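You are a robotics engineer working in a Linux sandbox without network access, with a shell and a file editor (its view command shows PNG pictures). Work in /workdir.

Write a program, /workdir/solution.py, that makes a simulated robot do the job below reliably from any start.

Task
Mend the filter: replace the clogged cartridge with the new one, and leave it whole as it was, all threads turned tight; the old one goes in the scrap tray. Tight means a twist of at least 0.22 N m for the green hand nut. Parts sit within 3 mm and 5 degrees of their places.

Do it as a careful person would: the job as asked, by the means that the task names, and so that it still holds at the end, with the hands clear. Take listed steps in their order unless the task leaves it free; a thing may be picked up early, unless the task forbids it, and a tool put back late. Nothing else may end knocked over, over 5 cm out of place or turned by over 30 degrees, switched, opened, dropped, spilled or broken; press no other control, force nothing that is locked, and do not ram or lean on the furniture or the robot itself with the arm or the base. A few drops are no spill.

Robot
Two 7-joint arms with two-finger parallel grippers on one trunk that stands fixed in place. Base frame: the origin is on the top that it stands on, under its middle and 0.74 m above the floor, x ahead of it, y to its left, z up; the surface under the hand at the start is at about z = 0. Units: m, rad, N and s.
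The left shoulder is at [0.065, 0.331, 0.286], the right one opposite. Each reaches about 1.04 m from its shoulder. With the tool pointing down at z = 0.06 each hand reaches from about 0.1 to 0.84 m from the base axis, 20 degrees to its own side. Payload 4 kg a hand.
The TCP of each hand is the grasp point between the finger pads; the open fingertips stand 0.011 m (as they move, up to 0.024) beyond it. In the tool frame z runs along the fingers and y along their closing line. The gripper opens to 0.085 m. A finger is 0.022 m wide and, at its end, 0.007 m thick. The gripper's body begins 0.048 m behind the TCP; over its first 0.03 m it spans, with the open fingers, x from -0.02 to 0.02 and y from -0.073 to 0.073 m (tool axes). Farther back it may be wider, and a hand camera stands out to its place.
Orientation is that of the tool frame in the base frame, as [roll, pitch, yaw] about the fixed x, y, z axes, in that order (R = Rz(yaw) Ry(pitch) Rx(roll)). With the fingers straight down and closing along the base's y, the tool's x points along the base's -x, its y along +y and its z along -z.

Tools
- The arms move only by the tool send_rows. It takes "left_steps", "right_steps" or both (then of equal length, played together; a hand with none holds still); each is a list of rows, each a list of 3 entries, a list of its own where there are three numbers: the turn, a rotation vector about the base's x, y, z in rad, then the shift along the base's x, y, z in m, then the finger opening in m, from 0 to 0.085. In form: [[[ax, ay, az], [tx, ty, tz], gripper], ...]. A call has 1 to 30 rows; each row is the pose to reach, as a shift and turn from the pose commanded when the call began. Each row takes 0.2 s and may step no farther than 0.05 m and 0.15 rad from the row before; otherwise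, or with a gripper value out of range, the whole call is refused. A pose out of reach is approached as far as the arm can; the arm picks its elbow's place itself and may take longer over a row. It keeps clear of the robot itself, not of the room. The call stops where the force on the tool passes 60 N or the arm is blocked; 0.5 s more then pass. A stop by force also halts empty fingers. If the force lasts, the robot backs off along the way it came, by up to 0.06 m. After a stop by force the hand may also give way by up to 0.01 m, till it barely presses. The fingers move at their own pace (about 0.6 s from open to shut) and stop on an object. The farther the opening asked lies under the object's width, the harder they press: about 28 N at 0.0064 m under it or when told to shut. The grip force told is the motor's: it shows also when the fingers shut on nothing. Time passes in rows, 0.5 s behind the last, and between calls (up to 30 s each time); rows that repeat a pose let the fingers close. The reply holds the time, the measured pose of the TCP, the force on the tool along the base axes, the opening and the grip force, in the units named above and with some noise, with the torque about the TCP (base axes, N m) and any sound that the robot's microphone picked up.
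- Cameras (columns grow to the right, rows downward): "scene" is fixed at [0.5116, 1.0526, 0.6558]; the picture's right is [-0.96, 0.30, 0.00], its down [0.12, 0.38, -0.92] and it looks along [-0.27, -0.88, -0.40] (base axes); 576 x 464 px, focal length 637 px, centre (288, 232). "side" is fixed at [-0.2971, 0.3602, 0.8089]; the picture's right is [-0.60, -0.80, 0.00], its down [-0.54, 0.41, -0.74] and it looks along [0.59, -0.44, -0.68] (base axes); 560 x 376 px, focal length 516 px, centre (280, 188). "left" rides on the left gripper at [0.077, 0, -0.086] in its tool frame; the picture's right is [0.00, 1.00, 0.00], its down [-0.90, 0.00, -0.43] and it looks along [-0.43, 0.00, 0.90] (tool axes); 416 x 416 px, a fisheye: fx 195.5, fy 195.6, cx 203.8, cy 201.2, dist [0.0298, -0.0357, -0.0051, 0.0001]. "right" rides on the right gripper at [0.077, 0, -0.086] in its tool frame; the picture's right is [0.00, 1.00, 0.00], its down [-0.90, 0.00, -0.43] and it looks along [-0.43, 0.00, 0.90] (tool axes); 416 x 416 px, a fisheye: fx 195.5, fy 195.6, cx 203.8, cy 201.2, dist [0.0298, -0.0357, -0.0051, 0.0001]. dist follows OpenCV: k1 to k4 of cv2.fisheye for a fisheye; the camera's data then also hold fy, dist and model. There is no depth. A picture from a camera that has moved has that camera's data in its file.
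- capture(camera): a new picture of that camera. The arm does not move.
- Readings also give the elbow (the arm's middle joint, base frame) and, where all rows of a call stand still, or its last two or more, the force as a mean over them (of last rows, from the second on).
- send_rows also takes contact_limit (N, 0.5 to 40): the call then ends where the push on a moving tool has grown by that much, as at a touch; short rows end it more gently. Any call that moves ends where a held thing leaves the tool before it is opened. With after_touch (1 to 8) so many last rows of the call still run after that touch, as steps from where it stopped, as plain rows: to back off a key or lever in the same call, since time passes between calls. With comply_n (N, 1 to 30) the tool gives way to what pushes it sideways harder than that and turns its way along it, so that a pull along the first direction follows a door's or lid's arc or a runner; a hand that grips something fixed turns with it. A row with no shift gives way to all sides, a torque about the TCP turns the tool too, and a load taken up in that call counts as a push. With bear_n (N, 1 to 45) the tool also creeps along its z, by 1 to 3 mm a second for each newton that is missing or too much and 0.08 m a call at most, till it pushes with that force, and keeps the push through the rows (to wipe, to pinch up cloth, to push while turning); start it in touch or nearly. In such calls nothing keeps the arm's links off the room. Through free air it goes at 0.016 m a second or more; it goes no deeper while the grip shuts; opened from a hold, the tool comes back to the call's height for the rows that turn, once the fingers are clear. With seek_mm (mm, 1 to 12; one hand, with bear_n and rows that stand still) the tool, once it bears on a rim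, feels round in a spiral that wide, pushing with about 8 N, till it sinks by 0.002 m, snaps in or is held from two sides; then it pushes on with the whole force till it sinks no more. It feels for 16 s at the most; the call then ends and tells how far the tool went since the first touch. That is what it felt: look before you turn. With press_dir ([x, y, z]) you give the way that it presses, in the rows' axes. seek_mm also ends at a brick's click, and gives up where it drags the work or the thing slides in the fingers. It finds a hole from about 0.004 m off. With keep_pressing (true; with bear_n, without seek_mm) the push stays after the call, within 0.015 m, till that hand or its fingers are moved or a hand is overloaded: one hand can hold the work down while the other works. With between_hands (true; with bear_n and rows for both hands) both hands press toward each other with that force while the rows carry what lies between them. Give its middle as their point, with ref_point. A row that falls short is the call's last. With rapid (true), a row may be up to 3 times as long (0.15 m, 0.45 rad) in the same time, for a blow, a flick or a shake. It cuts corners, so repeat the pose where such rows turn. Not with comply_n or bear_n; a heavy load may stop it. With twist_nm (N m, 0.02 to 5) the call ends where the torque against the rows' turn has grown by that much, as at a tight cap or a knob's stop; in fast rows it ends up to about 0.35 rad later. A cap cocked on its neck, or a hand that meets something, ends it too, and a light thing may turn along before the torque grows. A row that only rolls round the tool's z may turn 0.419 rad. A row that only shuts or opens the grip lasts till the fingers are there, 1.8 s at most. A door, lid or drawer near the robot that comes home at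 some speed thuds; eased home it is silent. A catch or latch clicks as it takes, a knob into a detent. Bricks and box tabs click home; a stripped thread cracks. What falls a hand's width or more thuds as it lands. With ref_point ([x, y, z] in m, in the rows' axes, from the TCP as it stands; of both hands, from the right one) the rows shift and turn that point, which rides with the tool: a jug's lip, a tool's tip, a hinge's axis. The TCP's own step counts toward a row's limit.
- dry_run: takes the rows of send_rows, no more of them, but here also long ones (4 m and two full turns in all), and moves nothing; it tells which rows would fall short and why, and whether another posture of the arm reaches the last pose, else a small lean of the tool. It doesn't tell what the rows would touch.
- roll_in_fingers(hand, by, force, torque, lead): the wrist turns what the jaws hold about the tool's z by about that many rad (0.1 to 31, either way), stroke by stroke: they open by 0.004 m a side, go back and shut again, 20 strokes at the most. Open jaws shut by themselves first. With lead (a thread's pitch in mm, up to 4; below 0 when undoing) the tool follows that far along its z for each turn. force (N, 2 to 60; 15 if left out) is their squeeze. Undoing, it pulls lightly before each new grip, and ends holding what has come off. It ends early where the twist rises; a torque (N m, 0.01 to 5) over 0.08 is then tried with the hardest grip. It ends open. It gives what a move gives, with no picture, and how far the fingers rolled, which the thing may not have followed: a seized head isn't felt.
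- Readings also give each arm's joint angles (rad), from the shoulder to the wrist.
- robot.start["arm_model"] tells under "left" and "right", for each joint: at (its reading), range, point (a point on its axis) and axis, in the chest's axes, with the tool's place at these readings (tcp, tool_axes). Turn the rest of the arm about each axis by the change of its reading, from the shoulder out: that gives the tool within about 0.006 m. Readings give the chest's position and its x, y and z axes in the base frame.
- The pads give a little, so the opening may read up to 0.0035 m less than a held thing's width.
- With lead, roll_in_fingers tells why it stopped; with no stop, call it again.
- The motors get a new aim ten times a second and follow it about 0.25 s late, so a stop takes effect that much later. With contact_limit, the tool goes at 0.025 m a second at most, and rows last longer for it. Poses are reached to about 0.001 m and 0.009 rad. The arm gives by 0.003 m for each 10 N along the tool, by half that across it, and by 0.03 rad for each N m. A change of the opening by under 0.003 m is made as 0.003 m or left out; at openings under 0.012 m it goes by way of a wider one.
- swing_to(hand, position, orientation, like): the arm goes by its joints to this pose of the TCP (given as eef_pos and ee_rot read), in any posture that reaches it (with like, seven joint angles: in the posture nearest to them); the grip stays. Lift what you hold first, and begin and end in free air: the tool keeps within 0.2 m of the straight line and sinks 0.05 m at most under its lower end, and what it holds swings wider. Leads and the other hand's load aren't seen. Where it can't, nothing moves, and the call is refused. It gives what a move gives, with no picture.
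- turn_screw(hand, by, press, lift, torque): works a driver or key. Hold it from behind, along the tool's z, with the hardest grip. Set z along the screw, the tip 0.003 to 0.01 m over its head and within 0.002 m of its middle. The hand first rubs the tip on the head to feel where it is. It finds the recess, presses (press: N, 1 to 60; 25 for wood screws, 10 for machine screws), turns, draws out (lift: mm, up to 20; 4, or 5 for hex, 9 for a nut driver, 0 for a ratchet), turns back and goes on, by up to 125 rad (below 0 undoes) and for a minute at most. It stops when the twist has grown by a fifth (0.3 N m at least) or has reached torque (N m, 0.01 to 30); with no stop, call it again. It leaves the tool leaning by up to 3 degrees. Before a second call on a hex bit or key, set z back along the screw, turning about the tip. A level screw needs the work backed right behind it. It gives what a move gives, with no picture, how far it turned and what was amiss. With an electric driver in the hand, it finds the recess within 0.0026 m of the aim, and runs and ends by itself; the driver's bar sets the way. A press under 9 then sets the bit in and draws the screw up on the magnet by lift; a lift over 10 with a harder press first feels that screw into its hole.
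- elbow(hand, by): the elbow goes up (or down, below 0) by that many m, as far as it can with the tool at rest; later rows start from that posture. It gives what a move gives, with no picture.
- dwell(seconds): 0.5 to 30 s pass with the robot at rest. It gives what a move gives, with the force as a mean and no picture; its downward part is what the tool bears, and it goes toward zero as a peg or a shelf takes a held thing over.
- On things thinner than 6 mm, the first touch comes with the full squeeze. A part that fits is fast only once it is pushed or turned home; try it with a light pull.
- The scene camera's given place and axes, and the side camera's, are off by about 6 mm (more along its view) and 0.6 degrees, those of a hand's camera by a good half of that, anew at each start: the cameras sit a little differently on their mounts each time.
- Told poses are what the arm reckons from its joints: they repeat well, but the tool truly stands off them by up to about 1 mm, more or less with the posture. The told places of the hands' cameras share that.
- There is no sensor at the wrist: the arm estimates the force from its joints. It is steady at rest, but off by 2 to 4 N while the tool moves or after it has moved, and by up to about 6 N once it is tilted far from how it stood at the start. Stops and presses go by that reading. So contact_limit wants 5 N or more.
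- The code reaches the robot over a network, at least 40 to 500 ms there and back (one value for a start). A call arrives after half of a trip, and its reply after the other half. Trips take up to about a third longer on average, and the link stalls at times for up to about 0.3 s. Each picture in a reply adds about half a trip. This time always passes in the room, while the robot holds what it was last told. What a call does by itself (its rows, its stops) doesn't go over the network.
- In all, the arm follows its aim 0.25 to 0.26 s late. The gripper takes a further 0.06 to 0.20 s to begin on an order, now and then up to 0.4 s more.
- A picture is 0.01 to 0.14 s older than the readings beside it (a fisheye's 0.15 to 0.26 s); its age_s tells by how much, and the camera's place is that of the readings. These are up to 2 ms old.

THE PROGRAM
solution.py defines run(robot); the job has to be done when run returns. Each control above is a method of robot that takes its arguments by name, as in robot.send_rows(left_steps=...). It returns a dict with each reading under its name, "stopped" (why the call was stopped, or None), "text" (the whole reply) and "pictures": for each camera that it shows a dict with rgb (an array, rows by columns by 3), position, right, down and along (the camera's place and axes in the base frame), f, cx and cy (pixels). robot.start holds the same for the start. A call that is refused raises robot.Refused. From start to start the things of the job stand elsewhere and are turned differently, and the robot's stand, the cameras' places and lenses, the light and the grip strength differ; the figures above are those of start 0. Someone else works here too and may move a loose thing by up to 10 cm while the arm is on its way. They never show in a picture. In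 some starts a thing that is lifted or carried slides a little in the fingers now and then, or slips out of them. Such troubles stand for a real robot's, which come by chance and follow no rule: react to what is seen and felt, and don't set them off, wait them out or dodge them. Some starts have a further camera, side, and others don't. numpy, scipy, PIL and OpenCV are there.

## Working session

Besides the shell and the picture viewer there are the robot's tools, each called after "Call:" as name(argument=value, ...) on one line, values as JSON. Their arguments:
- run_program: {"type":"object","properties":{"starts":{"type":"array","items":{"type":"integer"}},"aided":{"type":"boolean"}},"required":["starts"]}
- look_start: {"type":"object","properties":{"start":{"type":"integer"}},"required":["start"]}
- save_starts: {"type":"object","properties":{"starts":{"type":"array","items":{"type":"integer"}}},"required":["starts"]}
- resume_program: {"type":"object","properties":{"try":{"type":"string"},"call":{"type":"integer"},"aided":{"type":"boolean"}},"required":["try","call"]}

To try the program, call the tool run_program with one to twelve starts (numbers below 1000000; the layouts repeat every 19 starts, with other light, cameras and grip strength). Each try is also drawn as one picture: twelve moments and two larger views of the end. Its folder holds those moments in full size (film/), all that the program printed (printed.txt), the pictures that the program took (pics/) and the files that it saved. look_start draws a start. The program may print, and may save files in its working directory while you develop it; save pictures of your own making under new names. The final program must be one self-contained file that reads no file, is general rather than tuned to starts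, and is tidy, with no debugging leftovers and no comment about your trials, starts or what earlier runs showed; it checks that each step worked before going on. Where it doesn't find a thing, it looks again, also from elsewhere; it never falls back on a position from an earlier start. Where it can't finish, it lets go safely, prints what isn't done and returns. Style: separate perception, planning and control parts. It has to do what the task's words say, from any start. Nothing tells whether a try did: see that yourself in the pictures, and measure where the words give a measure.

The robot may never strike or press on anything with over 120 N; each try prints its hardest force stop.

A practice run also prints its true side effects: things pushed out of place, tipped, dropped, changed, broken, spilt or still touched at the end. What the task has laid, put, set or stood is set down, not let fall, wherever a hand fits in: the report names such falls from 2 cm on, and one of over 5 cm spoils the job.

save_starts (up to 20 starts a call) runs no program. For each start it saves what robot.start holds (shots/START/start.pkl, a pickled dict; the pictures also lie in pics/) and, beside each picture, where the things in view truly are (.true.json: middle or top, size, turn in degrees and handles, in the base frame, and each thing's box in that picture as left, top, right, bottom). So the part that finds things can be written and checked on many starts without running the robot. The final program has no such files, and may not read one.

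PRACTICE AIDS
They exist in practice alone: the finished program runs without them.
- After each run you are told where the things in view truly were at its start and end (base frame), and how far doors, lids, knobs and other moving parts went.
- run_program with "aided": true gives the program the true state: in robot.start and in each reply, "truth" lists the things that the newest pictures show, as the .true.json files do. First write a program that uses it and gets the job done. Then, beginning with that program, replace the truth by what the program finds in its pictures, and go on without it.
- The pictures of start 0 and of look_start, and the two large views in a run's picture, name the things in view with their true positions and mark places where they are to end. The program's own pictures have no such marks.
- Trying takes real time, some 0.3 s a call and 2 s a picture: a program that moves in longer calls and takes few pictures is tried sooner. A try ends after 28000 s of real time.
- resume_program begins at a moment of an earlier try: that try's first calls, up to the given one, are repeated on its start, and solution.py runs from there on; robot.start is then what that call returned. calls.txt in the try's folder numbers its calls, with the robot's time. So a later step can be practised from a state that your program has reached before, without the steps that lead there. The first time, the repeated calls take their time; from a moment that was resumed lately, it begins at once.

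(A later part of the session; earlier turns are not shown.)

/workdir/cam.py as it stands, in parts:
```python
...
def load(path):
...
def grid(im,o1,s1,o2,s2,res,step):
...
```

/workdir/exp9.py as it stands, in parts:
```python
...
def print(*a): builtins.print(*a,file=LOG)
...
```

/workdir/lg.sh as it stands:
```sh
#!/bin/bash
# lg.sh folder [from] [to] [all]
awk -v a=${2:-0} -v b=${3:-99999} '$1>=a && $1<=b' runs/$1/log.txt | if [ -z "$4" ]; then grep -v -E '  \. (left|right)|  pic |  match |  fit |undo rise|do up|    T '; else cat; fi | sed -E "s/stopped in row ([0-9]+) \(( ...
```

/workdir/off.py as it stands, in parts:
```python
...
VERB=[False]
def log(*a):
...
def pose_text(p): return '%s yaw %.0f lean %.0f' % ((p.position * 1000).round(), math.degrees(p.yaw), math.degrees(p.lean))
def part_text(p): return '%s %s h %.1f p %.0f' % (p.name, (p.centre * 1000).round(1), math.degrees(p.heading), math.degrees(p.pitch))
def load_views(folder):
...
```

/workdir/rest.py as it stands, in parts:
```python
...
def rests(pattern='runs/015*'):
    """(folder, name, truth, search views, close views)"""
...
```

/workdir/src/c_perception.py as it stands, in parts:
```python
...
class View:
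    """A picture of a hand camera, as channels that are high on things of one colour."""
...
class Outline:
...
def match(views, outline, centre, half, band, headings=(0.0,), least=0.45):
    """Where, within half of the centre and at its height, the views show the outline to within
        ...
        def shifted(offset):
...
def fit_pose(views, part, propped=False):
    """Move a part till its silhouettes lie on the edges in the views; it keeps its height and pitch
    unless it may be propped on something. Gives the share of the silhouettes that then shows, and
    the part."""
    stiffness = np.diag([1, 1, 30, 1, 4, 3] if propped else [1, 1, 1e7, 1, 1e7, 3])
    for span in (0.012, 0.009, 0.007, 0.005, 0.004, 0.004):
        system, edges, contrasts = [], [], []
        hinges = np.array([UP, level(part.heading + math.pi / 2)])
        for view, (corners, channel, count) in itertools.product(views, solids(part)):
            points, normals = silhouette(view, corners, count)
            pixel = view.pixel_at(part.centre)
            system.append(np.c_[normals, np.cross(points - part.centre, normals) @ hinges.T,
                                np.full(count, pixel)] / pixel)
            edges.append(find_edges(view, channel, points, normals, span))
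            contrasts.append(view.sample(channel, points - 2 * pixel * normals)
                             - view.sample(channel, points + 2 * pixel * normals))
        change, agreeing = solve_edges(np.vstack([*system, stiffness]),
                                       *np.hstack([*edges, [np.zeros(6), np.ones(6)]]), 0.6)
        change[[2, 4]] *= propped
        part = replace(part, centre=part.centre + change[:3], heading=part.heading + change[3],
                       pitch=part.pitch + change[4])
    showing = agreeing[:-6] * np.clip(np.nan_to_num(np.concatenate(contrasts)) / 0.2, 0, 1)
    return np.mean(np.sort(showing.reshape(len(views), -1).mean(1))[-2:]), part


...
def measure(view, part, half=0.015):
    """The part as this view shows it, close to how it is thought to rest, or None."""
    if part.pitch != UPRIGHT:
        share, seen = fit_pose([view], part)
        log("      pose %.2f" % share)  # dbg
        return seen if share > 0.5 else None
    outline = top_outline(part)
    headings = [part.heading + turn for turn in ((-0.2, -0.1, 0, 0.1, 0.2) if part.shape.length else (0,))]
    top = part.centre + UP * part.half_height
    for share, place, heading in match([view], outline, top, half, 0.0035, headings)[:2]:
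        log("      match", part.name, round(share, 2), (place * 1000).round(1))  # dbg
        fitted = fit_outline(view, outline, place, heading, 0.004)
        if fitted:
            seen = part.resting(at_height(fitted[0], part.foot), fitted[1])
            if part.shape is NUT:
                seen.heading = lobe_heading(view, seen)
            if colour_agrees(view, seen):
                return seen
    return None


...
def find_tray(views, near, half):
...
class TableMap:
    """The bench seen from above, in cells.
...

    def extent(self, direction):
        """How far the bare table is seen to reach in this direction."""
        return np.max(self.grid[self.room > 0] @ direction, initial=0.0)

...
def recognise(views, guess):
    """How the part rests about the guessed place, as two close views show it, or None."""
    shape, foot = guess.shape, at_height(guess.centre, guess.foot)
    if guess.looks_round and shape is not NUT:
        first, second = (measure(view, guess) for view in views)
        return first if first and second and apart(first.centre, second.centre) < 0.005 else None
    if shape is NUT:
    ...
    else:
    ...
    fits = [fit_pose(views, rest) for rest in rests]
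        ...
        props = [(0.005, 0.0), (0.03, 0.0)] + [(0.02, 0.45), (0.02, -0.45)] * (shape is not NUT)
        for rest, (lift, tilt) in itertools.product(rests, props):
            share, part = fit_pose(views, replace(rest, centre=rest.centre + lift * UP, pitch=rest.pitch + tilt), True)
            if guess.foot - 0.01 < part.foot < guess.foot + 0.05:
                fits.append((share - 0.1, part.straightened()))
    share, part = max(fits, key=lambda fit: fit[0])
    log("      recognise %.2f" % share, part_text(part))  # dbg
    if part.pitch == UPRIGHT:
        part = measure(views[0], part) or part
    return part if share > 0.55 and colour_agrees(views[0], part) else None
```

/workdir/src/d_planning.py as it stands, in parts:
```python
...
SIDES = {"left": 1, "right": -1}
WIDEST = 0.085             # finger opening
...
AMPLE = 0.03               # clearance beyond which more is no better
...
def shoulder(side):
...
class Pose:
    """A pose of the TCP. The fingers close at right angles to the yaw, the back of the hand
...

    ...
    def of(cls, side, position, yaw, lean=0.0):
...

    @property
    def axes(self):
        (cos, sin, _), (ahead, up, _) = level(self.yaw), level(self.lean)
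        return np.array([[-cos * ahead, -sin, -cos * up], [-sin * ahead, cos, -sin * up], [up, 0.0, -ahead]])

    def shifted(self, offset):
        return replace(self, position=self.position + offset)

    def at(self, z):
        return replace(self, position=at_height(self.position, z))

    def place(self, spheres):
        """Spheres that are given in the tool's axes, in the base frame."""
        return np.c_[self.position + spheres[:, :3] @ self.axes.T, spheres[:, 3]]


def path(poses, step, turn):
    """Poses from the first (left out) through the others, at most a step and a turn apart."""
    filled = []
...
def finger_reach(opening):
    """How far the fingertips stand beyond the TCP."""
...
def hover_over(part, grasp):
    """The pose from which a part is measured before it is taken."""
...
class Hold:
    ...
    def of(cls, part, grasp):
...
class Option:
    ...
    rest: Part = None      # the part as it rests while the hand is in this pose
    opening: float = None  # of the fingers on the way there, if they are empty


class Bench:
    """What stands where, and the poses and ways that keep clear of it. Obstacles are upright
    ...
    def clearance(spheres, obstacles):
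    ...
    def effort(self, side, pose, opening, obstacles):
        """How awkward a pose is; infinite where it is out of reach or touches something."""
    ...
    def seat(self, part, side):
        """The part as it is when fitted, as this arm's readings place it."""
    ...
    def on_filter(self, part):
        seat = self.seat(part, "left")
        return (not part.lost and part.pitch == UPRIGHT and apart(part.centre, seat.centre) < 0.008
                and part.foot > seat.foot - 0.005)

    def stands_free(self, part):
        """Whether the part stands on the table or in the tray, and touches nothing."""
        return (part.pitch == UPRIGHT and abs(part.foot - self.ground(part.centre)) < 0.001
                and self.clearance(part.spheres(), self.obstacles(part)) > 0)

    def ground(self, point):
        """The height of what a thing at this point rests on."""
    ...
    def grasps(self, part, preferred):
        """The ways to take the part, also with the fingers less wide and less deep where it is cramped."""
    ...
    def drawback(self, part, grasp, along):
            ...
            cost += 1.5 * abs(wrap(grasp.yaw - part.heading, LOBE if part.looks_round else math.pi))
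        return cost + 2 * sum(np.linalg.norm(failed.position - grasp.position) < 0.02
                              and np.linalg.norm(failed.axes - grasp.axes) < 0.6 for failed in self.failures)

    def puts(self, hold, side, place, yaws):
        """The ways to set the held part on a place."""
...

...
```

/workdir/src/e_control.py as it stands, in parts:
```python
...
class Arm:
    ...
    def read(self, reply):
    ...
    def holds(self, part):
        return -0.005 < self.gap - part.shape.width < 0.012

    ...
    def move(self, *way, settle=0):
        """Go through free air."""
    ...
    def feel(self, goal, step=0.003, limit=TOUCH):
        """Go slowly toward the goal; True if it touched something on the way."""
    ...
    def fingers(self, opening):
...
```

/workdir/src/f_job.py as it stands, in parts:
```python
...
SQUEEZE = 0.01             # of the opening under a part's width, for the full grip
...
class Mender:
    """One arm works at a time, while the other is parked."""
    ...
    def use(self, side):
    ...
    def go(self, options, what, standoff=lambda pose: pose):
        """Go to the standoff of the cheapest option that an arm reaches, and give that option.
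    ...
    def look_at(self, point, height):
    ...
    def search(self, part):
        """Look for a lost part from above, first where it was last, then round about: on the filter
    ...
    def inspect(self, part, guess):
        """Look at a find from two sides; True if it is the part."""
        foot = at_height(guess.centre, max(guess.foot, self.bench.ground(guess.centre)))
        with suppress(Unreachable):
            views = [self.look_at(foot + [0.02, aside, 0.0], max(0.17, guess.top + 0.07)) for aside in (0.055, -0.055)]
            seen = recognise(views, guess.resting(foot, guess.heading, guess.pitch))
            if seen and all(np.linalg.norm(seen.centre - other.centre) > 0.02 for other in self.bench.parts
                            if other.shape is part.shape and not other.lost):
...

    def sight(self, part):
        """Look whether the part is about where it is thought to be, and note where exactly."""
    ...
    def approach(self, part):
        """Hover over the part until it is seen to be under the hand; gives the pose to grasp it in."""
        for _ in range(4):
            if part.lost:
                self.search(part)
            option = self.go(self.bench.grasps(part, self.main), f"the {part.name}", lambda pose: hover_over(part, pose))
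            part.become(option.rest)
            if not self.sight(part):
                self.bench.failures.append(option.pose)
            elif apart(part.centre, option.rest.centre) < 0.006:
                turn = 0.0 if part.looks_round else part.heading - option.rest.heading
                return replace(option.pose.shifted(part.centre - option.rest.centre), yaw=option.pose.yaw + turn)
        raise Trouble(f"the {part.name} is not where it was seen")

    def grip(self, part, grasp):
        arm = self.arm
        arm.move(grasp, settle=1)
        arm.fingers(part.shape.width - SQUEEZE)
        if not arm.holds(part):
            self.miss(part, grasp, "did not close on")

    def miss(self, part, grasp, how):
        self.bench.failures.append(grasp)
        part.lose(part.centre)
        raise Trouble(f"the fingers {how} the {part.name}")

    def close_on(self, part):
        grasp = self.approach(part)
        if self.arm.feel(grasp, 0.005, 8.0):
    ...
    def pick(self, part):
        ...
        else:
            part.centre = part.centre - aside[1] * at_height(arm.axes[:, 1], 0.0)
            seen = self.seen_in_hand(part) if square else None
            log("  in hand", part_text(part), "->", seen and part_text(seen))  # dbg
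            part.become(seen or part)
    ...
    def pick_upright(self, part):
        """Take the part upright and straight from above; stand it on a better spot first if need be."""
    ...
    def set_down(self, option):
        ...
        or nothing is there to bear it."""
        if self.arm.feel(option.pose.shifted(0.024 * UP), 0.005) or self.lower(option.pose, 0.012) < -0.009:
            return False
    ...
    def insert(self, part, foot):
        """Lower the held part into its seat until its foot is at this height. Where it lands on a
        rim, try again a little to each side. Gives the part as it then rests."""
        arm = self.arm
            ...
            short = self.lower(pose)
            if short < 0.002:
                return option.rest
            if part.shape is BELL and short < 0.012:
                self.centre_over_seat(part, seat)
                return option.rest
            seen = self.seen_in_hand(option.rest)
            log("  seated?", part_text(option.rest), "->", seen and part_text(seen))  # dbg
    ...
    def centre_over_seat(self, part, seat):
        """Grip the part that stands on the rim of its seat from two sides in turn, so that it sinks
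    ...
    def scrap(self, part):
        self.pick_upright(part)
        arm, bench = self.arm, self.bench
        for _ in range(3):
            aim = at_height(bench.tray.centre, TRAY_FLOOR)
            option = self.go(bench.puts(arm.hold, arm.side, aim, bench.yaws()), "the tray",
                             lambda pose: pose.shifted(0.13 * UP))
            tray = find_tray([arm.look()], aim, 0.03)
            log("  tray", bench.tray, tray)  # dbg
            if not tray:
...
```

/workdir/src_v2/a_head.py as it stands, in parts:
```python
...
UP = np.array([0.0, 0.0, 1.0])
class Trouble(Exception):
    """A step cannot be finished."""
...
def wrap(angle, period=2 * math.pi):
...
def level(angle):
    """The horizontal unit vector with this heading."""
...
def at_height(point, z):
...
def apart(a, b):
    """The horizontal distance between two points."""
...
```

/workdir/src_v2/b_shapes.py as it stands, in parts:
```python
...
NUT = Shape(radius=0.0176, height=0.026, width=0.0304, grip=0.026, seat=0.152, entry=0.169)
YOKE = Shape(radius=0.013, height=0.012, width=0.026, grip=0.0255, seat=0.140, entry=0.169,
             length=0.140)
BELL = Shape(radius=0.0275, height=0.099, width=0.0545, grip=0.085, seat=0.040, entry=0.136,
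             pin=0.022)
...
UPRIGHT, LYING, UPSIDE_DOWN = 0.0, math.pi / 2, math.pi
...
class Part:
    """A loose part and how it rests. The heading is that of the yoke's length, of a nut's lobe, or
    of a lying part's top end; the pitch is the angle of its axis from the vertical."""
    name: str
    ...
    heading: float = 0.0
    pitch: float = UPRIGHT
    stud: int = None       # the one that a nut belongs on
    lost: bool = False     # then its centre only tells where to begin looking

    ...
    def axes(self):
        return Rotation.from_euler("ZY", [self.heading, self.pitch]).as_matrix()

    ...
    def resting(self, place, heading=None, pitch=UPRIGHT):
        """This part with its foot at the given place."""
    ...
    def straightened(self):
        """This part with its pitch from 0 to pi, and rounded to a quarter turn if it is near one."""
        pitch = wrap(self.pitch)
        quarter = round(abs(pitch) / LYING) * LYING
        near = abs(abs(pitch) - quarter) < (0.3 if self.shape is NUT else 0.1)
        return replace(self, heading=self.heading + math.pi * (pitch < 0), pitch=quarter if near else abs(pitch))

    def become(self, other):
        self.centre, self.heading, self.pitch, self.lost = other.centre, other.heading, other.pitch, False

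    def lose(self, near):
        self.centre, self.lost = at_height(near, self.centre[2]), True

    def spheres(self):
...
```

```bash
cd /workdir && cat > sub.py <<'EOF'
def sub(f,a,b,n=1):
    import glob
    p=glob.glob('/workdir/src/'+f+'*')[0]; s=open(p).read(); assert s.count(a)==n,(f,a,s.count(a)); open(p,'w').write(s.replace(a,b))
EOF
python - <<'EOF'
from sub import sub
# ---- roll
sub('b','''    of a lying part's top end; the pitch is the angle of its axis from the vertical."""''',
'''    of a lying part's top end; the pitch is the angle of its axis from the vertical. Only the yoke
    has a roll, about its length."""''')
sub('b','''    pitch: float = UPRIGHT
    stud''','''    pitch: float = UPRIGHT
    roll: float = 0.0
    stud''')
sub('b','''Rotation.from_euler("ZY", [self.heading, self.pitch])''','''Rotation.from_euler("ZYX", [self.heading, self.pitch, self.roll])''')
sub('b','''    @property
    def half_height(self):
        return ((self.shape.length or self.shape.width) * abs(math.sin(self.pitch))
                + self.shape.height * abs(math.cos(self.pitch))) / 2
''','''    @property
    def upright(self):
        return self.pitch == UPRIGHT and not self.roll

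    @property
    def on_edge(self):
        """Whether closing fingers would turn it to its narrow side."""
        return abs(self.roll) > math.atan2(self.shape.height, self.shape.width)

    @property
    def width(self):
        return self.shape.height if self.on_edge else self.shape.width

    @property
    def half_height(self):
        shape = self.shape
        return abs(self.axes[2].round(9)) @ [shape.length or shape.width, shape.width, shape.height] / 2
''')
sub('b','''        """This part with its pitch from 0 to pi, and rounded to a quarter turn if it is near one."""
        pitch = wrap(self.pitch)
        quarter = round(abs(pitch) / LYING) * LYING
        near = abs(abs(pitch) - quarter) < (0.3 if self.shape is NUT else 0.1)
        return replace(self, heading=self.heading + math.pi * (pitch < 0), pitch=quarter if near else abs(pitch))
''','''        """This part with its pitch from 0 to pi, and its angles rounded where they are near a rest."""
        pitch, roll = wrap(self.pitch), wrap(self.roll, math.pi)
        quarter = round(abs(pitch) / LYING) * LYING
        near = abs(abs(pitch) - quarter) < (0.3 if self.shape is NUT else 0.1)
        return replace(self, heading=self.heading + math.pi * (pitch < 0), pitch=quarter if near else abs(pitch),
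                       roll=0.0 if abs(roll) < 0.3 else roll * math.copysign(1, pitch))
''')
sub('b','''        self.centre, self.heading, self.pitch, self.lost = other.centre, other.heading, other.pitch, False

    def lose(self, near):
        self.centre, self.lost = at_height(near, self.centre[2]), True
''','''        self.centre, self.lost = other.centre, False
        self.heading, self.pitch, self.roll = other.heading, other.pitch, other.roll

    def lose(self, near):
        self.centre, self.roll, self.lost = at_height(near, self.centre[2]), 0.0, True
''')
sub('c','''    """Move a part till its silhouettes lie on the edges in the views; it keeps its height and pitch
    unless it may be propped on something. Gives the share of the silhouettes that then shows, and
    the part."""
    stiffness = np.diag([1, 1, 30, 1, 4, 3] if propped else [1, 1, 1e7, 1, 1e7, 3])
''','''    """Move a part till its silhouettes lie on the edges in the views; it keeps its height and tilt
    unless it may be propped on something. Gives the share of the silhouettes that then shows, and
    the part."""
    free = np.array([True, True, propped, True, propped, propped and part.shape is YOKE, True])
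    stiffness = np.diag(np.where(free, [1, 1, 30, 1, 4, 3, 3], 1e7))
''')
sub('c','''level(part.heading + math.pi / 2)])''','''level(part.heading + math.pi / 2), part.axes[:, 0]])''')
sub('c','''[np.zeros(6), np.ones(6)]]), 0.6)
        change[[2, 4]] *= propped
        part = replace(part, centre=part.centre + change[:3], heading=part.heading + change[3],
                       pitch=part.pitch + change[4])
    showing = agreeing[:-6] *''','''[np.zeros(len(free)), np.ones(len(free))]]), 0.6)
        change *= free
        part = replace(part, centre=part.centre + change[:3], heading=part.heading + change[3],
                       pitch=part.pitch + change[4], roll=part.roll + change[5])
    showing = agreeing[:-len(free)] *''')
sub('c','''    if part.pitch != UPRIGHT:
        share, seen''','''    if not part.upright:
        share, seen''')
sub('c','''        for rest, (lift, tilt) in itertools.product(rests, props):
            share, part = fit_pose(views, replace(rest, centre=rest.centre + lift * UP, pitch=rest.pitch + tilt), True)
''','''        for rest, (lift, tilt), roll in itertools.product(rests, props, (0.0, 1.1, -1.1) if shape is YOKE else (0.0,)):
            start = replace(rest, centre=rest.centre + lift * UP, pitch=rest.pitch + tilt, roll=roll)
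            share, part = fit_pose(views, start, True)
''')
sub('c','''    if part.pitch == UPRIGHT:
        part = measure(views[0], part) or part''','''    if part.upright:
        part = measure(views[0], part) or part''')
sub('d','''    if part.pitch == UPRIGHT:
        point = at_height(point, part.foot + part.shape.grip)
    grasp = Pose.of(side, point, yaw, lean)
    tips = point[2] - finger_reach(part.shape.width)''','''    if part.upright:
        point = at_height(point, part.foot + part.shape.grip)
    grasp = Pose.of(side, point, yaw, lean)
    tips = point[2] - finger_reach(part.width)''')
sub('d','''        return (not part.lost and part.pitch == UPRIGHT and apart''','''        return (not part.lost and part.upright and apart''')
sub('d','''        return (part.pitch == UPRIGHT and abs(part.foot''','''        return (part.upright and abs(part.foot''')
sub('d','''        if part.pitch == UPRIGHT:
            cost = (1 + 4''','''        if part.on_edge:
            cost = 3 + abs(grasp.lean)
        elif part.pitch == UPRIGHT:
            cost = (1 + 4''')
# ---- pushes
sub('d','''    opening: float = None  # of the fingers on the way there, if they are empty
''','''    opening: float = None  # of the fingers on the way there, if they are empty
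    push: np.ndarray = None      # the way that shut fingers go from there
''')
sub('d','''    def puts(self, hold, side, place, yaws):''','''    def pushes(self, part, preferred):
        """The ways to tip the yoke off its edge, and, as a last resort, to push a part out into the open."""
        obstacles, spheres, options = self.obstacles(part), part.spheres(), []
        if part.foot > 0.035:
            return []
        tips = at_height(part.centre, min(part.centre[2] + 0.004, part.foot + 0.02))
        for turn, length in itertools.product(range(4), (0.03, 0.06)):
            ahead = level(part.heading + turn * math.pi / 2)
            gaps = [self.clearance(spheres + [*(share * length * ahead), 0.0], obstacles) for share in (0, 0.5, 1)]
            tipping = part.on_edge and turn % 2
            if (gaps[1] < min(gaps[0], 0.0) - 0.003 or gaps[2] < min(gaps[0] + 0.005, 0.005 if tipping else AMPLE)
                    or not self.table.is_inside(part.centre + (length + 0.05) * ahead)):
                continue
            behind = np.max(spheres[:, 3] - (spheres[:, :3] - part.centre) @ ahead) + 0.018
            for side, yaw, lean in itertools.product(SIDES, part.heading + np.arange(4) * math.pi / 2, (0, 0.4, -0.4)):
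                pose = Pose.of(side, tips - behind * ahead, yaw, lean)
                pose, push = pose.shifted(-finger_reach(0.0) * pose.axes[:, 2]), (length + 0.008) * ahead
                cost = (self.effort(side, pose, 0.0, self.obstacles()) + self.effort(side, pose.shifted(push), 0.0, obstacles)) / 2
                cost += 7 * (not tipping) + abs(lean) + length - min(gaps[2] / AMPLE, 1.0) + 0.8 * (side != preferred)
                options.append(Option(cost + 2 * self.failed_like(pose), side, pose, replace(part), 0.0, push))
        return options

    def puts(self, hold, side, place, yaws):''')
sub('d','''        return cost + 2 * sum(np.linalg.norm(failed.position - grasp.position) < 0.02
                              and np.linalg.norm(failed.axes - grasp.axes) < 0.6 for failed in self.failures)
''','''        return cost + 2 * self.failed_like(grasp)

    def failed_like(self, pose):
        return sum(np.linalg.norm(failed.position - pose.position) < 0.02
                   and np.linalg.norm(failed.axes - pose.axes) < 0.6 for failed in self.failures)
''')
sub('c','''    def extent(self, direction):''','''    def is_inside(self, point):
        """Whether the bare table is seen to reach farther than the point, every way."""
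        return all(self.extent(way) > point @ way for way in (level(turn * math.pi / 2) for turn in range(4)))

    def extent(self, direction):''')
sub('c','''return np.max(self.grid[self.room > 0] @ direction, initial=0.0)''','''return np.max(self.grid[self.room > 0] @ direction, initial=-1.0)''')
sub('e','''-0.005 < self.gap - part.shape.width < 0.012''','''-0.003 < self.gap - part.width < 0.012''')
sub('f','''        """Hover over the part until it is seen to be under the hand; gives the pose to grasp it in."""
        for _ in range(4):
            if part.lost:
                self.search(part)
            option = self.go(self.bench.grasps(part, self.main), f"the {part.name}", lambda pose: hover_over(part, pose))
            part.become(option.rest)
            if not self.sight(part):
                self.bench.failures.append(option.pose)
            elif apart(part.centre, option.rest.centre) < 0.006:
                turn = 0.0 if part.looks_round else part.heading - option.rest.heading
                return replace(option.pose.shifted(part.centre - option.rest.centre), yaw=option.pose.yaw + turn)
        raise Trouble(f"the {part.name} is not where it was seen")
''','''        """Hover over the part until it is seen to be under the hand; gives the pose to grasp it in.
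        A part that cannot be taken as it rests is pushed first."""
        for _ in range(6):
            if part.lost:
                self.search(part)
            options = self.bench.grasps(part, self.main) + self.bench.pushes(part, self.main)
            option = self.go(options, f"the {part.name}", lambda pose: hover_over(part, pose))
            part.become(option.rest)
            if option.push is not None:
                self.push(part, option)
            elif not self.sight(part):
                self.bench.failures.append(option.pose)
            elif apart(part.centre, option.rest.centre) < 0.006:
                turn = 0.0 if part.looks_round else part.heading - option.rest.heading
                return replace(option.pose.shifted(part.centre - option.rest.centre), yaw=option.pose.yaw + turn)
        raise Trouble(f"the {part.name} is not where it was seen")

    def push(self, part, option):
        arm, hover = self.arm, self.arm.pose
        log("  push", part_text(part), option.push)  # dbg
        self.bench.failures.append(option.pose)
        part.lose(part.centre + option.push)
        if not arm.feel(option.pose, 0.005):
            arm.feel(option.pose.shifted(option.push))
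            arm.move(arm.pose.shifted(-0.15 * option.push))
        arm.move(arm.pose.at(hover.position[2]))
''')
sub('f','''arm.fingers(part.shape.width - SQUEEZE)''','''arm.fingers(part.width - SQUEEZE)''')
sub('f','''            part.centre = part.centre - aside[1] * at_height(arm.axes[:, 1], 0.0)
''','''            part.centre = part.centre - aside[1] * at_height(arm.axes[:, 1], 0.0)
            part.roll = math.pi / 2 if part.on_edge else 0.0
''')
sub('f','''        foot = at_height(guess.centre, max(guess.foot, self.bench.ground(guess.centre)))
        with suppress(Unreachable):
            views = [self.look_at(foot + [0.02, aside, 0.0], max(0.17, guess.top + 0.07)) for aside in (0.055, -0.055)]
''','''        foot = at_height(guess.centre, max(guess.foot, self.bench.ground(guess.centre)))
        across = 0.055 * level(guess.heading + math.pi / 2)
        with suppress(Unreachable):
            views = [self.look_at(foot + aside, max(0.17, guess.top + 0.07)) for aside in (across, -across)]
''')
sub('f','''option.pose.shifted(0.024 * UP), 0.005)''','''option.pose.shifted(0.03 * UP), 0.005)''')
sub('f','''            if short < 0.002:
                return option.rest
            if part.shape is BELL and short < 0.012:
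                self.centre_over_seat(part, seat)
                return option.rest
''','''            if short < (part.shape.entry - foot) / 3:
                if part.shape is BELL and short > 0.002:
                    self.centre_over_seat(part, seat)
                return option.rest
''')
sub('f','''        """Lower the held part into its seat until its foot is at this height. Where it lands on a
        rim, try again a little to each side. Gives the part as it then rests."""''','''        """Lower the held part into its seat until its foot is about at this height. Where it lands
        on a rim, try again a little to each side. Gives the part as it then rests."""''')
sub('f','''        self.pick_upright(part)
        arm, bench = self.arm, self.bench
''','''        try:
            self.pick_upright(part)
        except Unreachable:
            if self.arm.hold or part.lost or not self.bench.tray.holds(part.centre, 0.01):
                raise
            return
        arm, bench = self.arm, self.bench
''')
EOF
sed -i "s/def part_text(p): return '%s %s h %.1f p %.0f' % (p.name, (p.centre \* 1000).round(1), math.degrees(p.heading), math.degrees(p.pitch))/def part_text(p): return '%s %s h %.1f p %.0f' % (p.name, (p.centre * 1000).round(1), math.degrees(p.heading), math.degrees(p.pitch)) + (' r %.0f' % math.degrees(p.roll) if p.roll else '')/" dbg.py off.py; cat rest.py | head -20
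cat > t17.py <<'EOF'
from t14 import *
import off; off.VERB[0]=False
R={r['n']:r for r in load_views('runs/016_start45')}
y=Part('yoke',YOKE,'blue',np.zeros(3))
for (a,b),g,h in (((83,84),(107.4,33.2),96),((86,87),(90.2,38.8),90),((91,92),(114,24.8),102)):
    V=[View(R[n]['picture'],R[n]['mount']) for n in (a,b)]; t0=time.time()
    off.VERB[0]=True; p=recognise(V,y.resting(np.array([*g,0])/1000,math.radians(h))); off.VERB[0]=False; print(time.time()-t0)
for c in rests():
    if 'yoke' not in c['name']: continue
    t=c['t']; V=[View(r['picture'],r['mount']) for r in c['far'][1:]+c['close'][:1]][-2:]
    off.VERB[0]=True; print(c['d'][-2:],t['centre'],t['tilt'],t['yaw'],end=' '); p=recognise(V,y.resting(at_height(np.array(t['centre'])+0.004,0),math.radians(t['yaw'])+0.05)); off.VERB[0]=False
EOF
python t17.py 2>&1 | grep -v -E 'match|  fit '
```

```text
from off import *
def rests(pattern='runs/015*'):
    """(folder, name, truth, search views, close views)"""
    out=[]
    for d in sorted(glob.glob(pattern)):
        R={r['n']:r for r in load_views(d)}; cur=None
        for line in open(d+'/log.txt'):
            w=line.split()
            if 'DROPPED' in line: cur=dict(d=d,name=line.split('DROPPED ')[1].split(' [')[0],far=[],close=[],t=None); out.append(cur); key='far'
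            elif cur and 'REST' in line: cur['t']=eval(line[line.index('{'):]) if '{' in line else None; key='close'
            elif cur and w[1]=='pic' : cur[key].append(R[int(w[2])])
            elif cur and w[1]=='go' and 'lookout' not in line: cur=None
    return out
if __name__=='__main__':
    import sys
    ims=[]
    for c in rests():
        if not any(k in c['name'] for k in sys.argv[1].split(',')) or not c['t'] or not c['close']: continue
        half=float(sys.argv[2]); 
        for r in c['close'][:int(sys.argv[3])][::-1][:1]:
      recognise 0.84 yoke [114.4  32.1  31.5] h 101.2 p 25 r -88
1.6810786724090576
      recognise 0.80 yoke [116.4  29.4  38.3] h 100.7 p 22 r 83
1.5438551902770996
      recognise 0.72 yoke [115.2  28.8  34.7] h 100.5 p 15 r 77
1.5960979461669922
40 [0.208, -0.013, 0.042] 2 -90.0       recognise 0.83 yoke [207.9 -13.5  42. ] h -89.4 p 0 r -34
41 [0.096, 0.089, 0.006] 180 -119.0       recognise 0.99 yoke [96.7 89.3  6. ] h -118.1 p 0
43 [0.373, -0.119, 0.006] 0 -82.0       recognise 0.99 yoke [ 371.8 -118.     6. ] h -82.5 p 0
44 [0.361, -0.119, 0.006] 180 -59.0       recognise 0.99 yoke [ 360.9 -118.3    6. ] h -58.8 p 0
45 [0.374, -0.182, 0.006] 0 -33.0       recognise 0.99 yoke [ 374.7 -182.2    6. ] h -32.8 p 0
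47 [0.166, -0.143, 0.006] 0 -59.0       recognise 1.00 yoke [ 164.2 -142.8    6. ] h -58.8 p 0
48 [0.067, 0.023, 0.006] 0 -96.0       recognise 0.77 yoke [66.2 23.2  6. ] h -96.2 p 0
50 [0.283, -0.161, 0.006] 0 -82.0       recognise 1.00 yoke [ 284.9 -163.1    6. ] h -82.1 p 0
53 [0.119, -0.159, 0.014] 59 6.0       recognise 0.92 yoke [ 119.6 -159.9    6. ] h 6.2 p 0
55 [0.27, -0.034, 0.006] 180 96.0       recognise 0.98 yoke [270. -34.   6.] h 95.7 p 0
```

```bash
cd /workdir && python - <<'EOF'
from sub import sub
sub('b','''    @property
    def on_edge(self):
        """Whether closing fingers would turn it to its narrow side."""
        return abs(self.roll) > math.atan2(self.shape.height, self.shape.width)

    @property
    def width(self):
        return self.shape.height if self.on_edge else self.shape.width
''','''    @property
    def width(self):
        return self.shape.height if self.roll else self.shape.width
''')
sub('b','''    has a roll, about its length."""''','''    has a roll, when it stands more or less on its long edge."""''')
sub('b','''abs(roll) < 0.3 else''','''abs(roll) < 0.5 else''')
sub('d','''        if part.on_edge:''','''        if part.roll:''')
sub('d','''tipping = part.on_edge and turn % 2''','''tipping = part.roll and turn % 2''')
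sub('f','''            part.roll = math.pi / 2 if part.on_edge else 0.0
''','')
sub('f','''        arm.fingers(part.width - SQUEEZE)
''','''        arm.fingers(part.width - SQUEEZE)
        if part.roll:
            part.roll = math.pi / 2 if arm.gap < (YOKE.height + YOKE.width) / 2 else 0.0
''')
sub('c','''                fits.append((share - 0.1, part.straightened()))''','''                fits.append((share - 0.1 - 0.03 * abs(part.roll), part.straightened()))''')
EOF
cat > hooks/resume.py <<'EOF'
import re as _re
def _restore(self):
    d='/workdir/runs/'+_FOLDER; R=[]
    with open(d+'/views.pkl','rb') as f:
        while True:
            try: R.append(_pickle.load(f))
            except EOFError: break
    M={r['side']:r['mount'] for r in R}
    V=[View(r['picture'],M[r['side']]) for r in R if not np.any(r['mount']) and r['position'][2]>0.3]
    s=open(d+'/log.txt').read(); i=s.index('survey {'); t=s[i:s.index('STEP',i)]
    n=[float(x) for x in _re.findall(r'-?\d+\.\d*',t)]
    st=np.array(n[6:12]).reshape(2,3); c=st.mean(0)
    b=self.bench=Bench({'left':st,'right':np.array(n[:6]).reshape(2,3)},TableMap(V,c),find_tray(V,c,0.35))
    b.parts=[*self.nuts,self.yoke,self.bell,self.old,self.new]
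    for p in b.parts: p.become(b.seat(p,'left'))
    self.new.centre=np.array(n[-4:-1]); self.main=max(SIDES,key=lambda side: apart(shoulder(side),b.tray.centre))
    for k,a in self.arms.items(): a.mount=M[k]; a.width=b.width[k]; a.opening=min(WIDEST,a.gap)
    P={p.name:p for p in b.parts}; last=None
    for l in s.splitlines():
        m=_re.match(r'\s*([\d.]+) ',l)
        if not m: continue
        if float(m[1])>_TIME: break
        if 'STEP' in l: last=l.split('STEP ')[1]
        m=_re.search(r'(?:->|found) ([a-z ]+) \[([^\]]*)\] h ([-\d.]+) p ([-\d.]+)',l)
        if m:
            p=P[m[1]]; p.centre=np.array([float(x) for x in m[2].split()])/1000; p.heading=math.radians(float(m[3])); p.pitch=math.radians(float(m[4])); p.lost=False
    for name,near in _LOST.items(): P[name].lose(np.array(near))
    self.use(self.main); log('restored',last,[part_text(p) for p in b.parts]); return last
_steps=Mender.steps
def _later(self):
    last=_restore(self); S=_steps(self); i=[w for w,_,_ in S].index(last); return S[i:i+_COUNT]
Mender.steps=_later
EOF
cat > mk.sh <<'EOF'
#!/bin/bash
# mk.sh folder time count "{'yoke':(x,y,0)}"
echo "_FOLDER,_TIME,_COUNT,_LOST='$1',$2,$3,$4" > /tmp/par.py; python build.py debug hooks/resume.py /tmp/par.py
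awk -v t=$2 '$2<=t' runs/$1/calls.txt | tail -1
EOF
chmod +x mk.sh; head -3 runs/016_start45/calls.txt; ./mk.sh 016_start45 1132 1 "{'yoke':(0.15,0.02,0)}"; awk '$2>1124 && $2<1137' runs/016_start45/calls.txt
```

```text
1 7.9 s swing_to
2 16.2 s swing_to
3 16.5 s dry_run
debug 1715 lines
585 1131.7 s send_rows
582 1125.3 s send_rows
583 1129.0 s send_rows
584 1130.6 s send_rows
585 1131.7 s send_rows
586 1132.1 s dry_run
587 1133.2 s send_rows
588 1135.7 s send_rows
589 1136.0 s capture
```

Call:
resume_program(try="016_start45", call=585, aided=true)

```text
start 45: the program ran to its end; ended at 1362 s after 127 calls; force stops 0; side effects: fh old was dropped, not set down; fh bell was dropped, not set down; fh yoke was dropped, not set down; picture: runs/018_start45/film.png
truly, at the start (base frame, m): new cartridge middle [0.186, 0.186, 0.048], turned -166.0 degrees; filter bell middle [0.189, -0.03, 0.101], turned -90.0 degrees; clamp yoke middle [0.189, -0.03, 0.146], turned -90.0 degrees; green hand nut middle [0.189, 0.026, 0.165], turned -90.0 degrees; green hand nut middle [0.189, -0.086, 0.165], turned -90.0 degrees; scrap tray top [0.211, -0.225, 0.004], turned 68.0 degrees; filter leaflet middle [0.46, 0.198, 0.133], turned -98.0 degrees; scrap tray middle [0.211, -0.225, 0.018], turned -112.0 degrees
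truly, at the end (base frame, m): new cartridge middle [0.189, -0.031, 0.088], turned 172.0 degrees; filter bell middle [0.19, -0.03, 0.101], turned 22.0 degrees; clamp yoke middle [0.19, -0.03, 0.146], turned -90.0 degrees; green hand nut middle [0.064, -0.141, 0.013], turned 45.0 degrees; green hand nut middle [0.331, -0.225, 0.013], turned 38.0 degrees; clogged cartridge middle [0.213, -0.228, 0.052], turned 30.0 degrees; scrap tray top [0.212, -0.226, 0.004], turned 68.0 degrees
truly, parts that move: mailer right inner wall turns from 90 (shut) to 0 (open) degrees: 0 at the start, 0 to 0 on the way, 0 at the end
The filter is mended.
```

```bash
cd /workdir && W=150 ./lg.sh 018_start45 1133 9999 all | grep -v -E '  \. (left|right)|  pic |  match |  fit |lookout|restored| pose ' | awk '/ T /{l=$0;next}{if(l)print l; l=""; print}' | cut -c1-140
```

```text
1139.8 STEP fit the yoke
1144.8   guess 0.92 yoke [113.6  28.4   6. ] h 102.0 p 0
1151.8         T label feeder [0.19, 0.475, 0.038] yaw -90.0 tilt 0
1157.7       recognise 0.36 yoke [108.5  32.6   6. ] h 95.9 p 0
1164.0   guess 1.00 yoke [99.2 25.6  6. ] h 90.0 p 0
1177.0       recognise 0.74 yoke [114.5  30.3  37.5] h 100.2 p 17 r -89
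1177.0   found yoke [114.5  30.3  37.5] h 100.2 p 17 r -89
1177.0   go the yoke left cost 4.20 [110.3  53.8  30.4] yaw 100 lean 0 3
1184.4   sight yoke [114.5  30.3  37.5] h 100.2 p 17 r -89 -> yoke [116.7  22.7  37.5] h 100.9 p 17 r -89
1184.4   go the yoke left cost 4.55 [112.2  46.2  30.4] yaw 87 lean 0 3
1190.1   sight yoke [116.7  22.7  37.5] h 100.9 p 17 r -89 -> yoke [114.6  32.7  37.5] h 101.0 p 17 r -89
1190.1   go the yoke left cost 4.15 [110.1  56.1  30.4] yaw 101 lean 0 3
1195.9   sight yoke [114.6  32.7  37.5] h 101.0 p 17 r -89 -> yoke [114.8  32.7  37.5] h 100.8 p 17 r -89
1203.8         T clamp yoke [0.116, 0.03, 0.032] yaw 101.0 tilt 90
1203.8   in hand yoke [115.3  32.8  37.5] h 100.8 p 17 r 90 -> None
1203.8   go a free spot left cost 1.13 [284.7 173.5  25.8] yaw 90 lean -0 3
1220.9         T clamp yoke [0.285, 0.147, 0.032] yaw 90.0 tilt 90
1220.9   lower short 4.5 TOUCH
1222.6         T clamp yoke [0.285, 0.146, 0.013] yaw 90.0 tilt 90
1224.5   sight yoke [284.7 149.7  32.9] h 89.6 p 17 r 90 -> yoke [286.1 149.4  32.9] h 91.0 p 17 r 90
1224.5   go the yoke left cost -0.24 [317.1 149.9  44. ] yaw 1 lean 0 3
1233.4   push yoke [286.1 149.4  32.9] h 91.0 p 17 r 90 [-0.038  -0.0007  0.    ]
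1241.6         T clamp yoke [0.263, 0.145, 0.013] yaw 91.0 tilt 90
1251.3   guess 0.93 yoke [264.9 146.    6. ] h 90.0 p 0
1254.8     elbow [-0.085   0.3371  0.6811]
1263.5       recognise 0.84 yoke [262.7 145.4  17.1] h 271.4 p 0 r 87
1263.5   found yoke [262.7 145.4  17.1] h 271.4 p 0 r 87
1263.5   go the yoke left cost -0.51 [293.7 146.2  45.1] yaw 91 lean 0 3
1272.7   push yoke [262.7 145.4  17.1] h 271.4 p 0 r 87 [-0.038  -0.0009  0.    ]
1279.4         T clamp yoke [0.247, 0.145, 0.006] yaw 92.0 tilt 180
1286.1   guess 1.00 yoke [247.1 144.4   6. ] h 90.0 p 0
1294.3     elbow [-0.109   0.3292  0.6708]
1298.6       recognise 0.95 yoke [247.5 144.6   6. ] h 91.7 p 0
1298.6   found yoke [247.8 144.7   6. ] h 91.7 p 0
1298.6   go the yoke left cost 0.12 [247.8 144.7  25.5] yaw 272 lean 0 3
1308.4   sight yoke [247.8 144.7   6. ] h 91.7 p 0 -> yoke [247.6 144.5   6. ] h 91.7 p 0
1315.3         T clamp yoke [0.248, 0.145, 0.006] yaw 92.0 tilt 180
1315.3   in hand yoke [247.4 144.5   6. ] h 91.7 p 0 -> yoke [248.3 144.7   6. ] h 91.8 p 0
1315.3     dry left hand would fall short: row 5, 6, 7 (row 5: the arm would meet the robot's body; short by 0.016 m and 1.955 rad; another 
1315.3     afresh
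1326.8         T clamp yoke [0.352, 0.189, 0.458] yaw -26.0 tilt 180
1326.8   go the filter left cost 0.87 [190.6 -30.3 165.6] yaw 90 lean -0 3
1336.7         T clamp yoke [0.191, -0.031, 0.174] yaw -90.0 tilt 180
1336.7   lower short 31.9 TOUCH
1336.7   seated? yoke [189.7 -30.3 146. ] h 270.1 p 0 -> None
1338.8         T clamp yoke [0.191, -0.03, 0.177] yaw -90.0 tilt 180
1340.3   lower short 32.0 TOUCH
1340.3   seated? yoke [189.7 -30.3 146. ] h 270.1 p 0 -> None
1342.4         T clamp yoke [0.192, -0.031, 0.177] yaw -90.0 tilt 180
1344.0   lower short 31.7 TOUCH
1344.0   seated? yoke [189.7 -30.3 146. ] h 270.1 p 0 -> None
1347.6         T clamp yoke [0.192, -0.028, 0.174] yaw -90.0 tilt 180
1347.6   lower short 31.7 TOUCH
1347.6   seated? yoke [189.7 -30.3 146. ] h 270.1 p 0 -> None
1353.0         T clamp yoke [0.19, -0.03, 0.146] yaw -90.0 tilt 180
1353.0   lower short 4.2 TOUCH
1356.4   sight yoke [189.7 -30.3 146. ] h 270.1 p 0 -> yoke [190.7 -29.5 146. ] h 269.8 p 0
```

```bash
cd /workdir && ls && wc -l src/*.py && cat build.py && cat src/a_head.py
```

```text
bells.pkl
build.py
cal.pkl
cal2.pkl
cam.py
data.py
dbg.py
elb.py
exp1.py
exp2.py
exp3.py
exp4.py
exp5.py
exp6.py
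exp7.py
exp8.py
exp9.py
hooks
lg.sh
lib0.py
mk.sh
montage.py
off.py
p1.py
p2.py
p3.py
pics
proto1.py
rest.py
runs
short.py
shots
show_truth.py
solution.py
src
src_v1
src_v2
start0
sub.py
sv.py
t1.py
t10.py
t11.py
t12.py
t13.py
t14.py
t15.py
t16.py
t17.py
t2.py
t3.py
t4.py
t5.py
t6.py
t7.py
t8.py
t9.py
tile.py
tm.py
v
   51 src/a_head.py
  137 src/b_shapes.py
  422 src/c_perception.py
  406 src/d_planning.py
  121 src/e_control.py
  505 src/f_job.py
 1642 total
import sys,glob,re
mode=sys.argv[1] if len(sys.argv)>1 else 'debug'
files=sorted(glob.glob('/workdir/src/*.py')); parts=[open(f).read().strip('\n') for f in files]
if mode=='final':
    text='\n\n\n'.join(parts)+'\n'
    text=''.join(l for l in text.splitlines(True) if not l.rstrip().endswith('# dbg'))
    assert 'log(' not in text.replace('np.log(','') and 'dbg' not in text
else:
    parts.insert(1,open('/workdir/dbg.py').read())
    parts.append('_look=Arm.look\nArm.look=lambda self: note_view(self,_look(self))')
    parts+= [open(f).read() for f in sys.argv[2:]]
    text='\n\n\n'.join(parts)+'\n'
compile(text,'solution.py','exec')
open('/workdir/solution.py','w').write(text); print(mode,len(text.splitlines()),'lines')
"""Mend the filter: open it, scrap the clogged cartridge, fit the new one, close it.

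The file has five parts: the shapes of the things, perception, planning, control, and the job.
Lengths are in metres and angles in radians, in the robot's base frame unless said otherwise.
"""
import itertools
import math
from contextlib import suppress
from dataclasses import dataclass, replace
from functools import cache

import cv2
import numpy as np
from scipy import ndimage
from scipy.linalg import null_space
from scipy.optimize import least_squares
from scipy.spatial.transform import Rotation

UP = np.array([0.0, 0.0, 1.0])


class Trouble(Exception):
    """A step cannot be finished."""


class Unreachable(Trouble):
    """No hand gets to a place; nothing has happened."""


def wrap(angle, period=2 * math.pi):
    return (angle + period / 2) % period - period / 2


def level(angle):
    """The horizontal unit vector with this heading."""
    return np.array([math.cos(angle), math.sin(angle), 0.0])


def heading_of(vector):
    return math.atan2(vector[1], vector[0])


def at_height(point, z):
    return np.array([point[0], point[1], z])


def apart(a, b):
    """The horizontal distance between two points."""
    return math.hypot(a[0] - b[0], a[1] - b[1])
```

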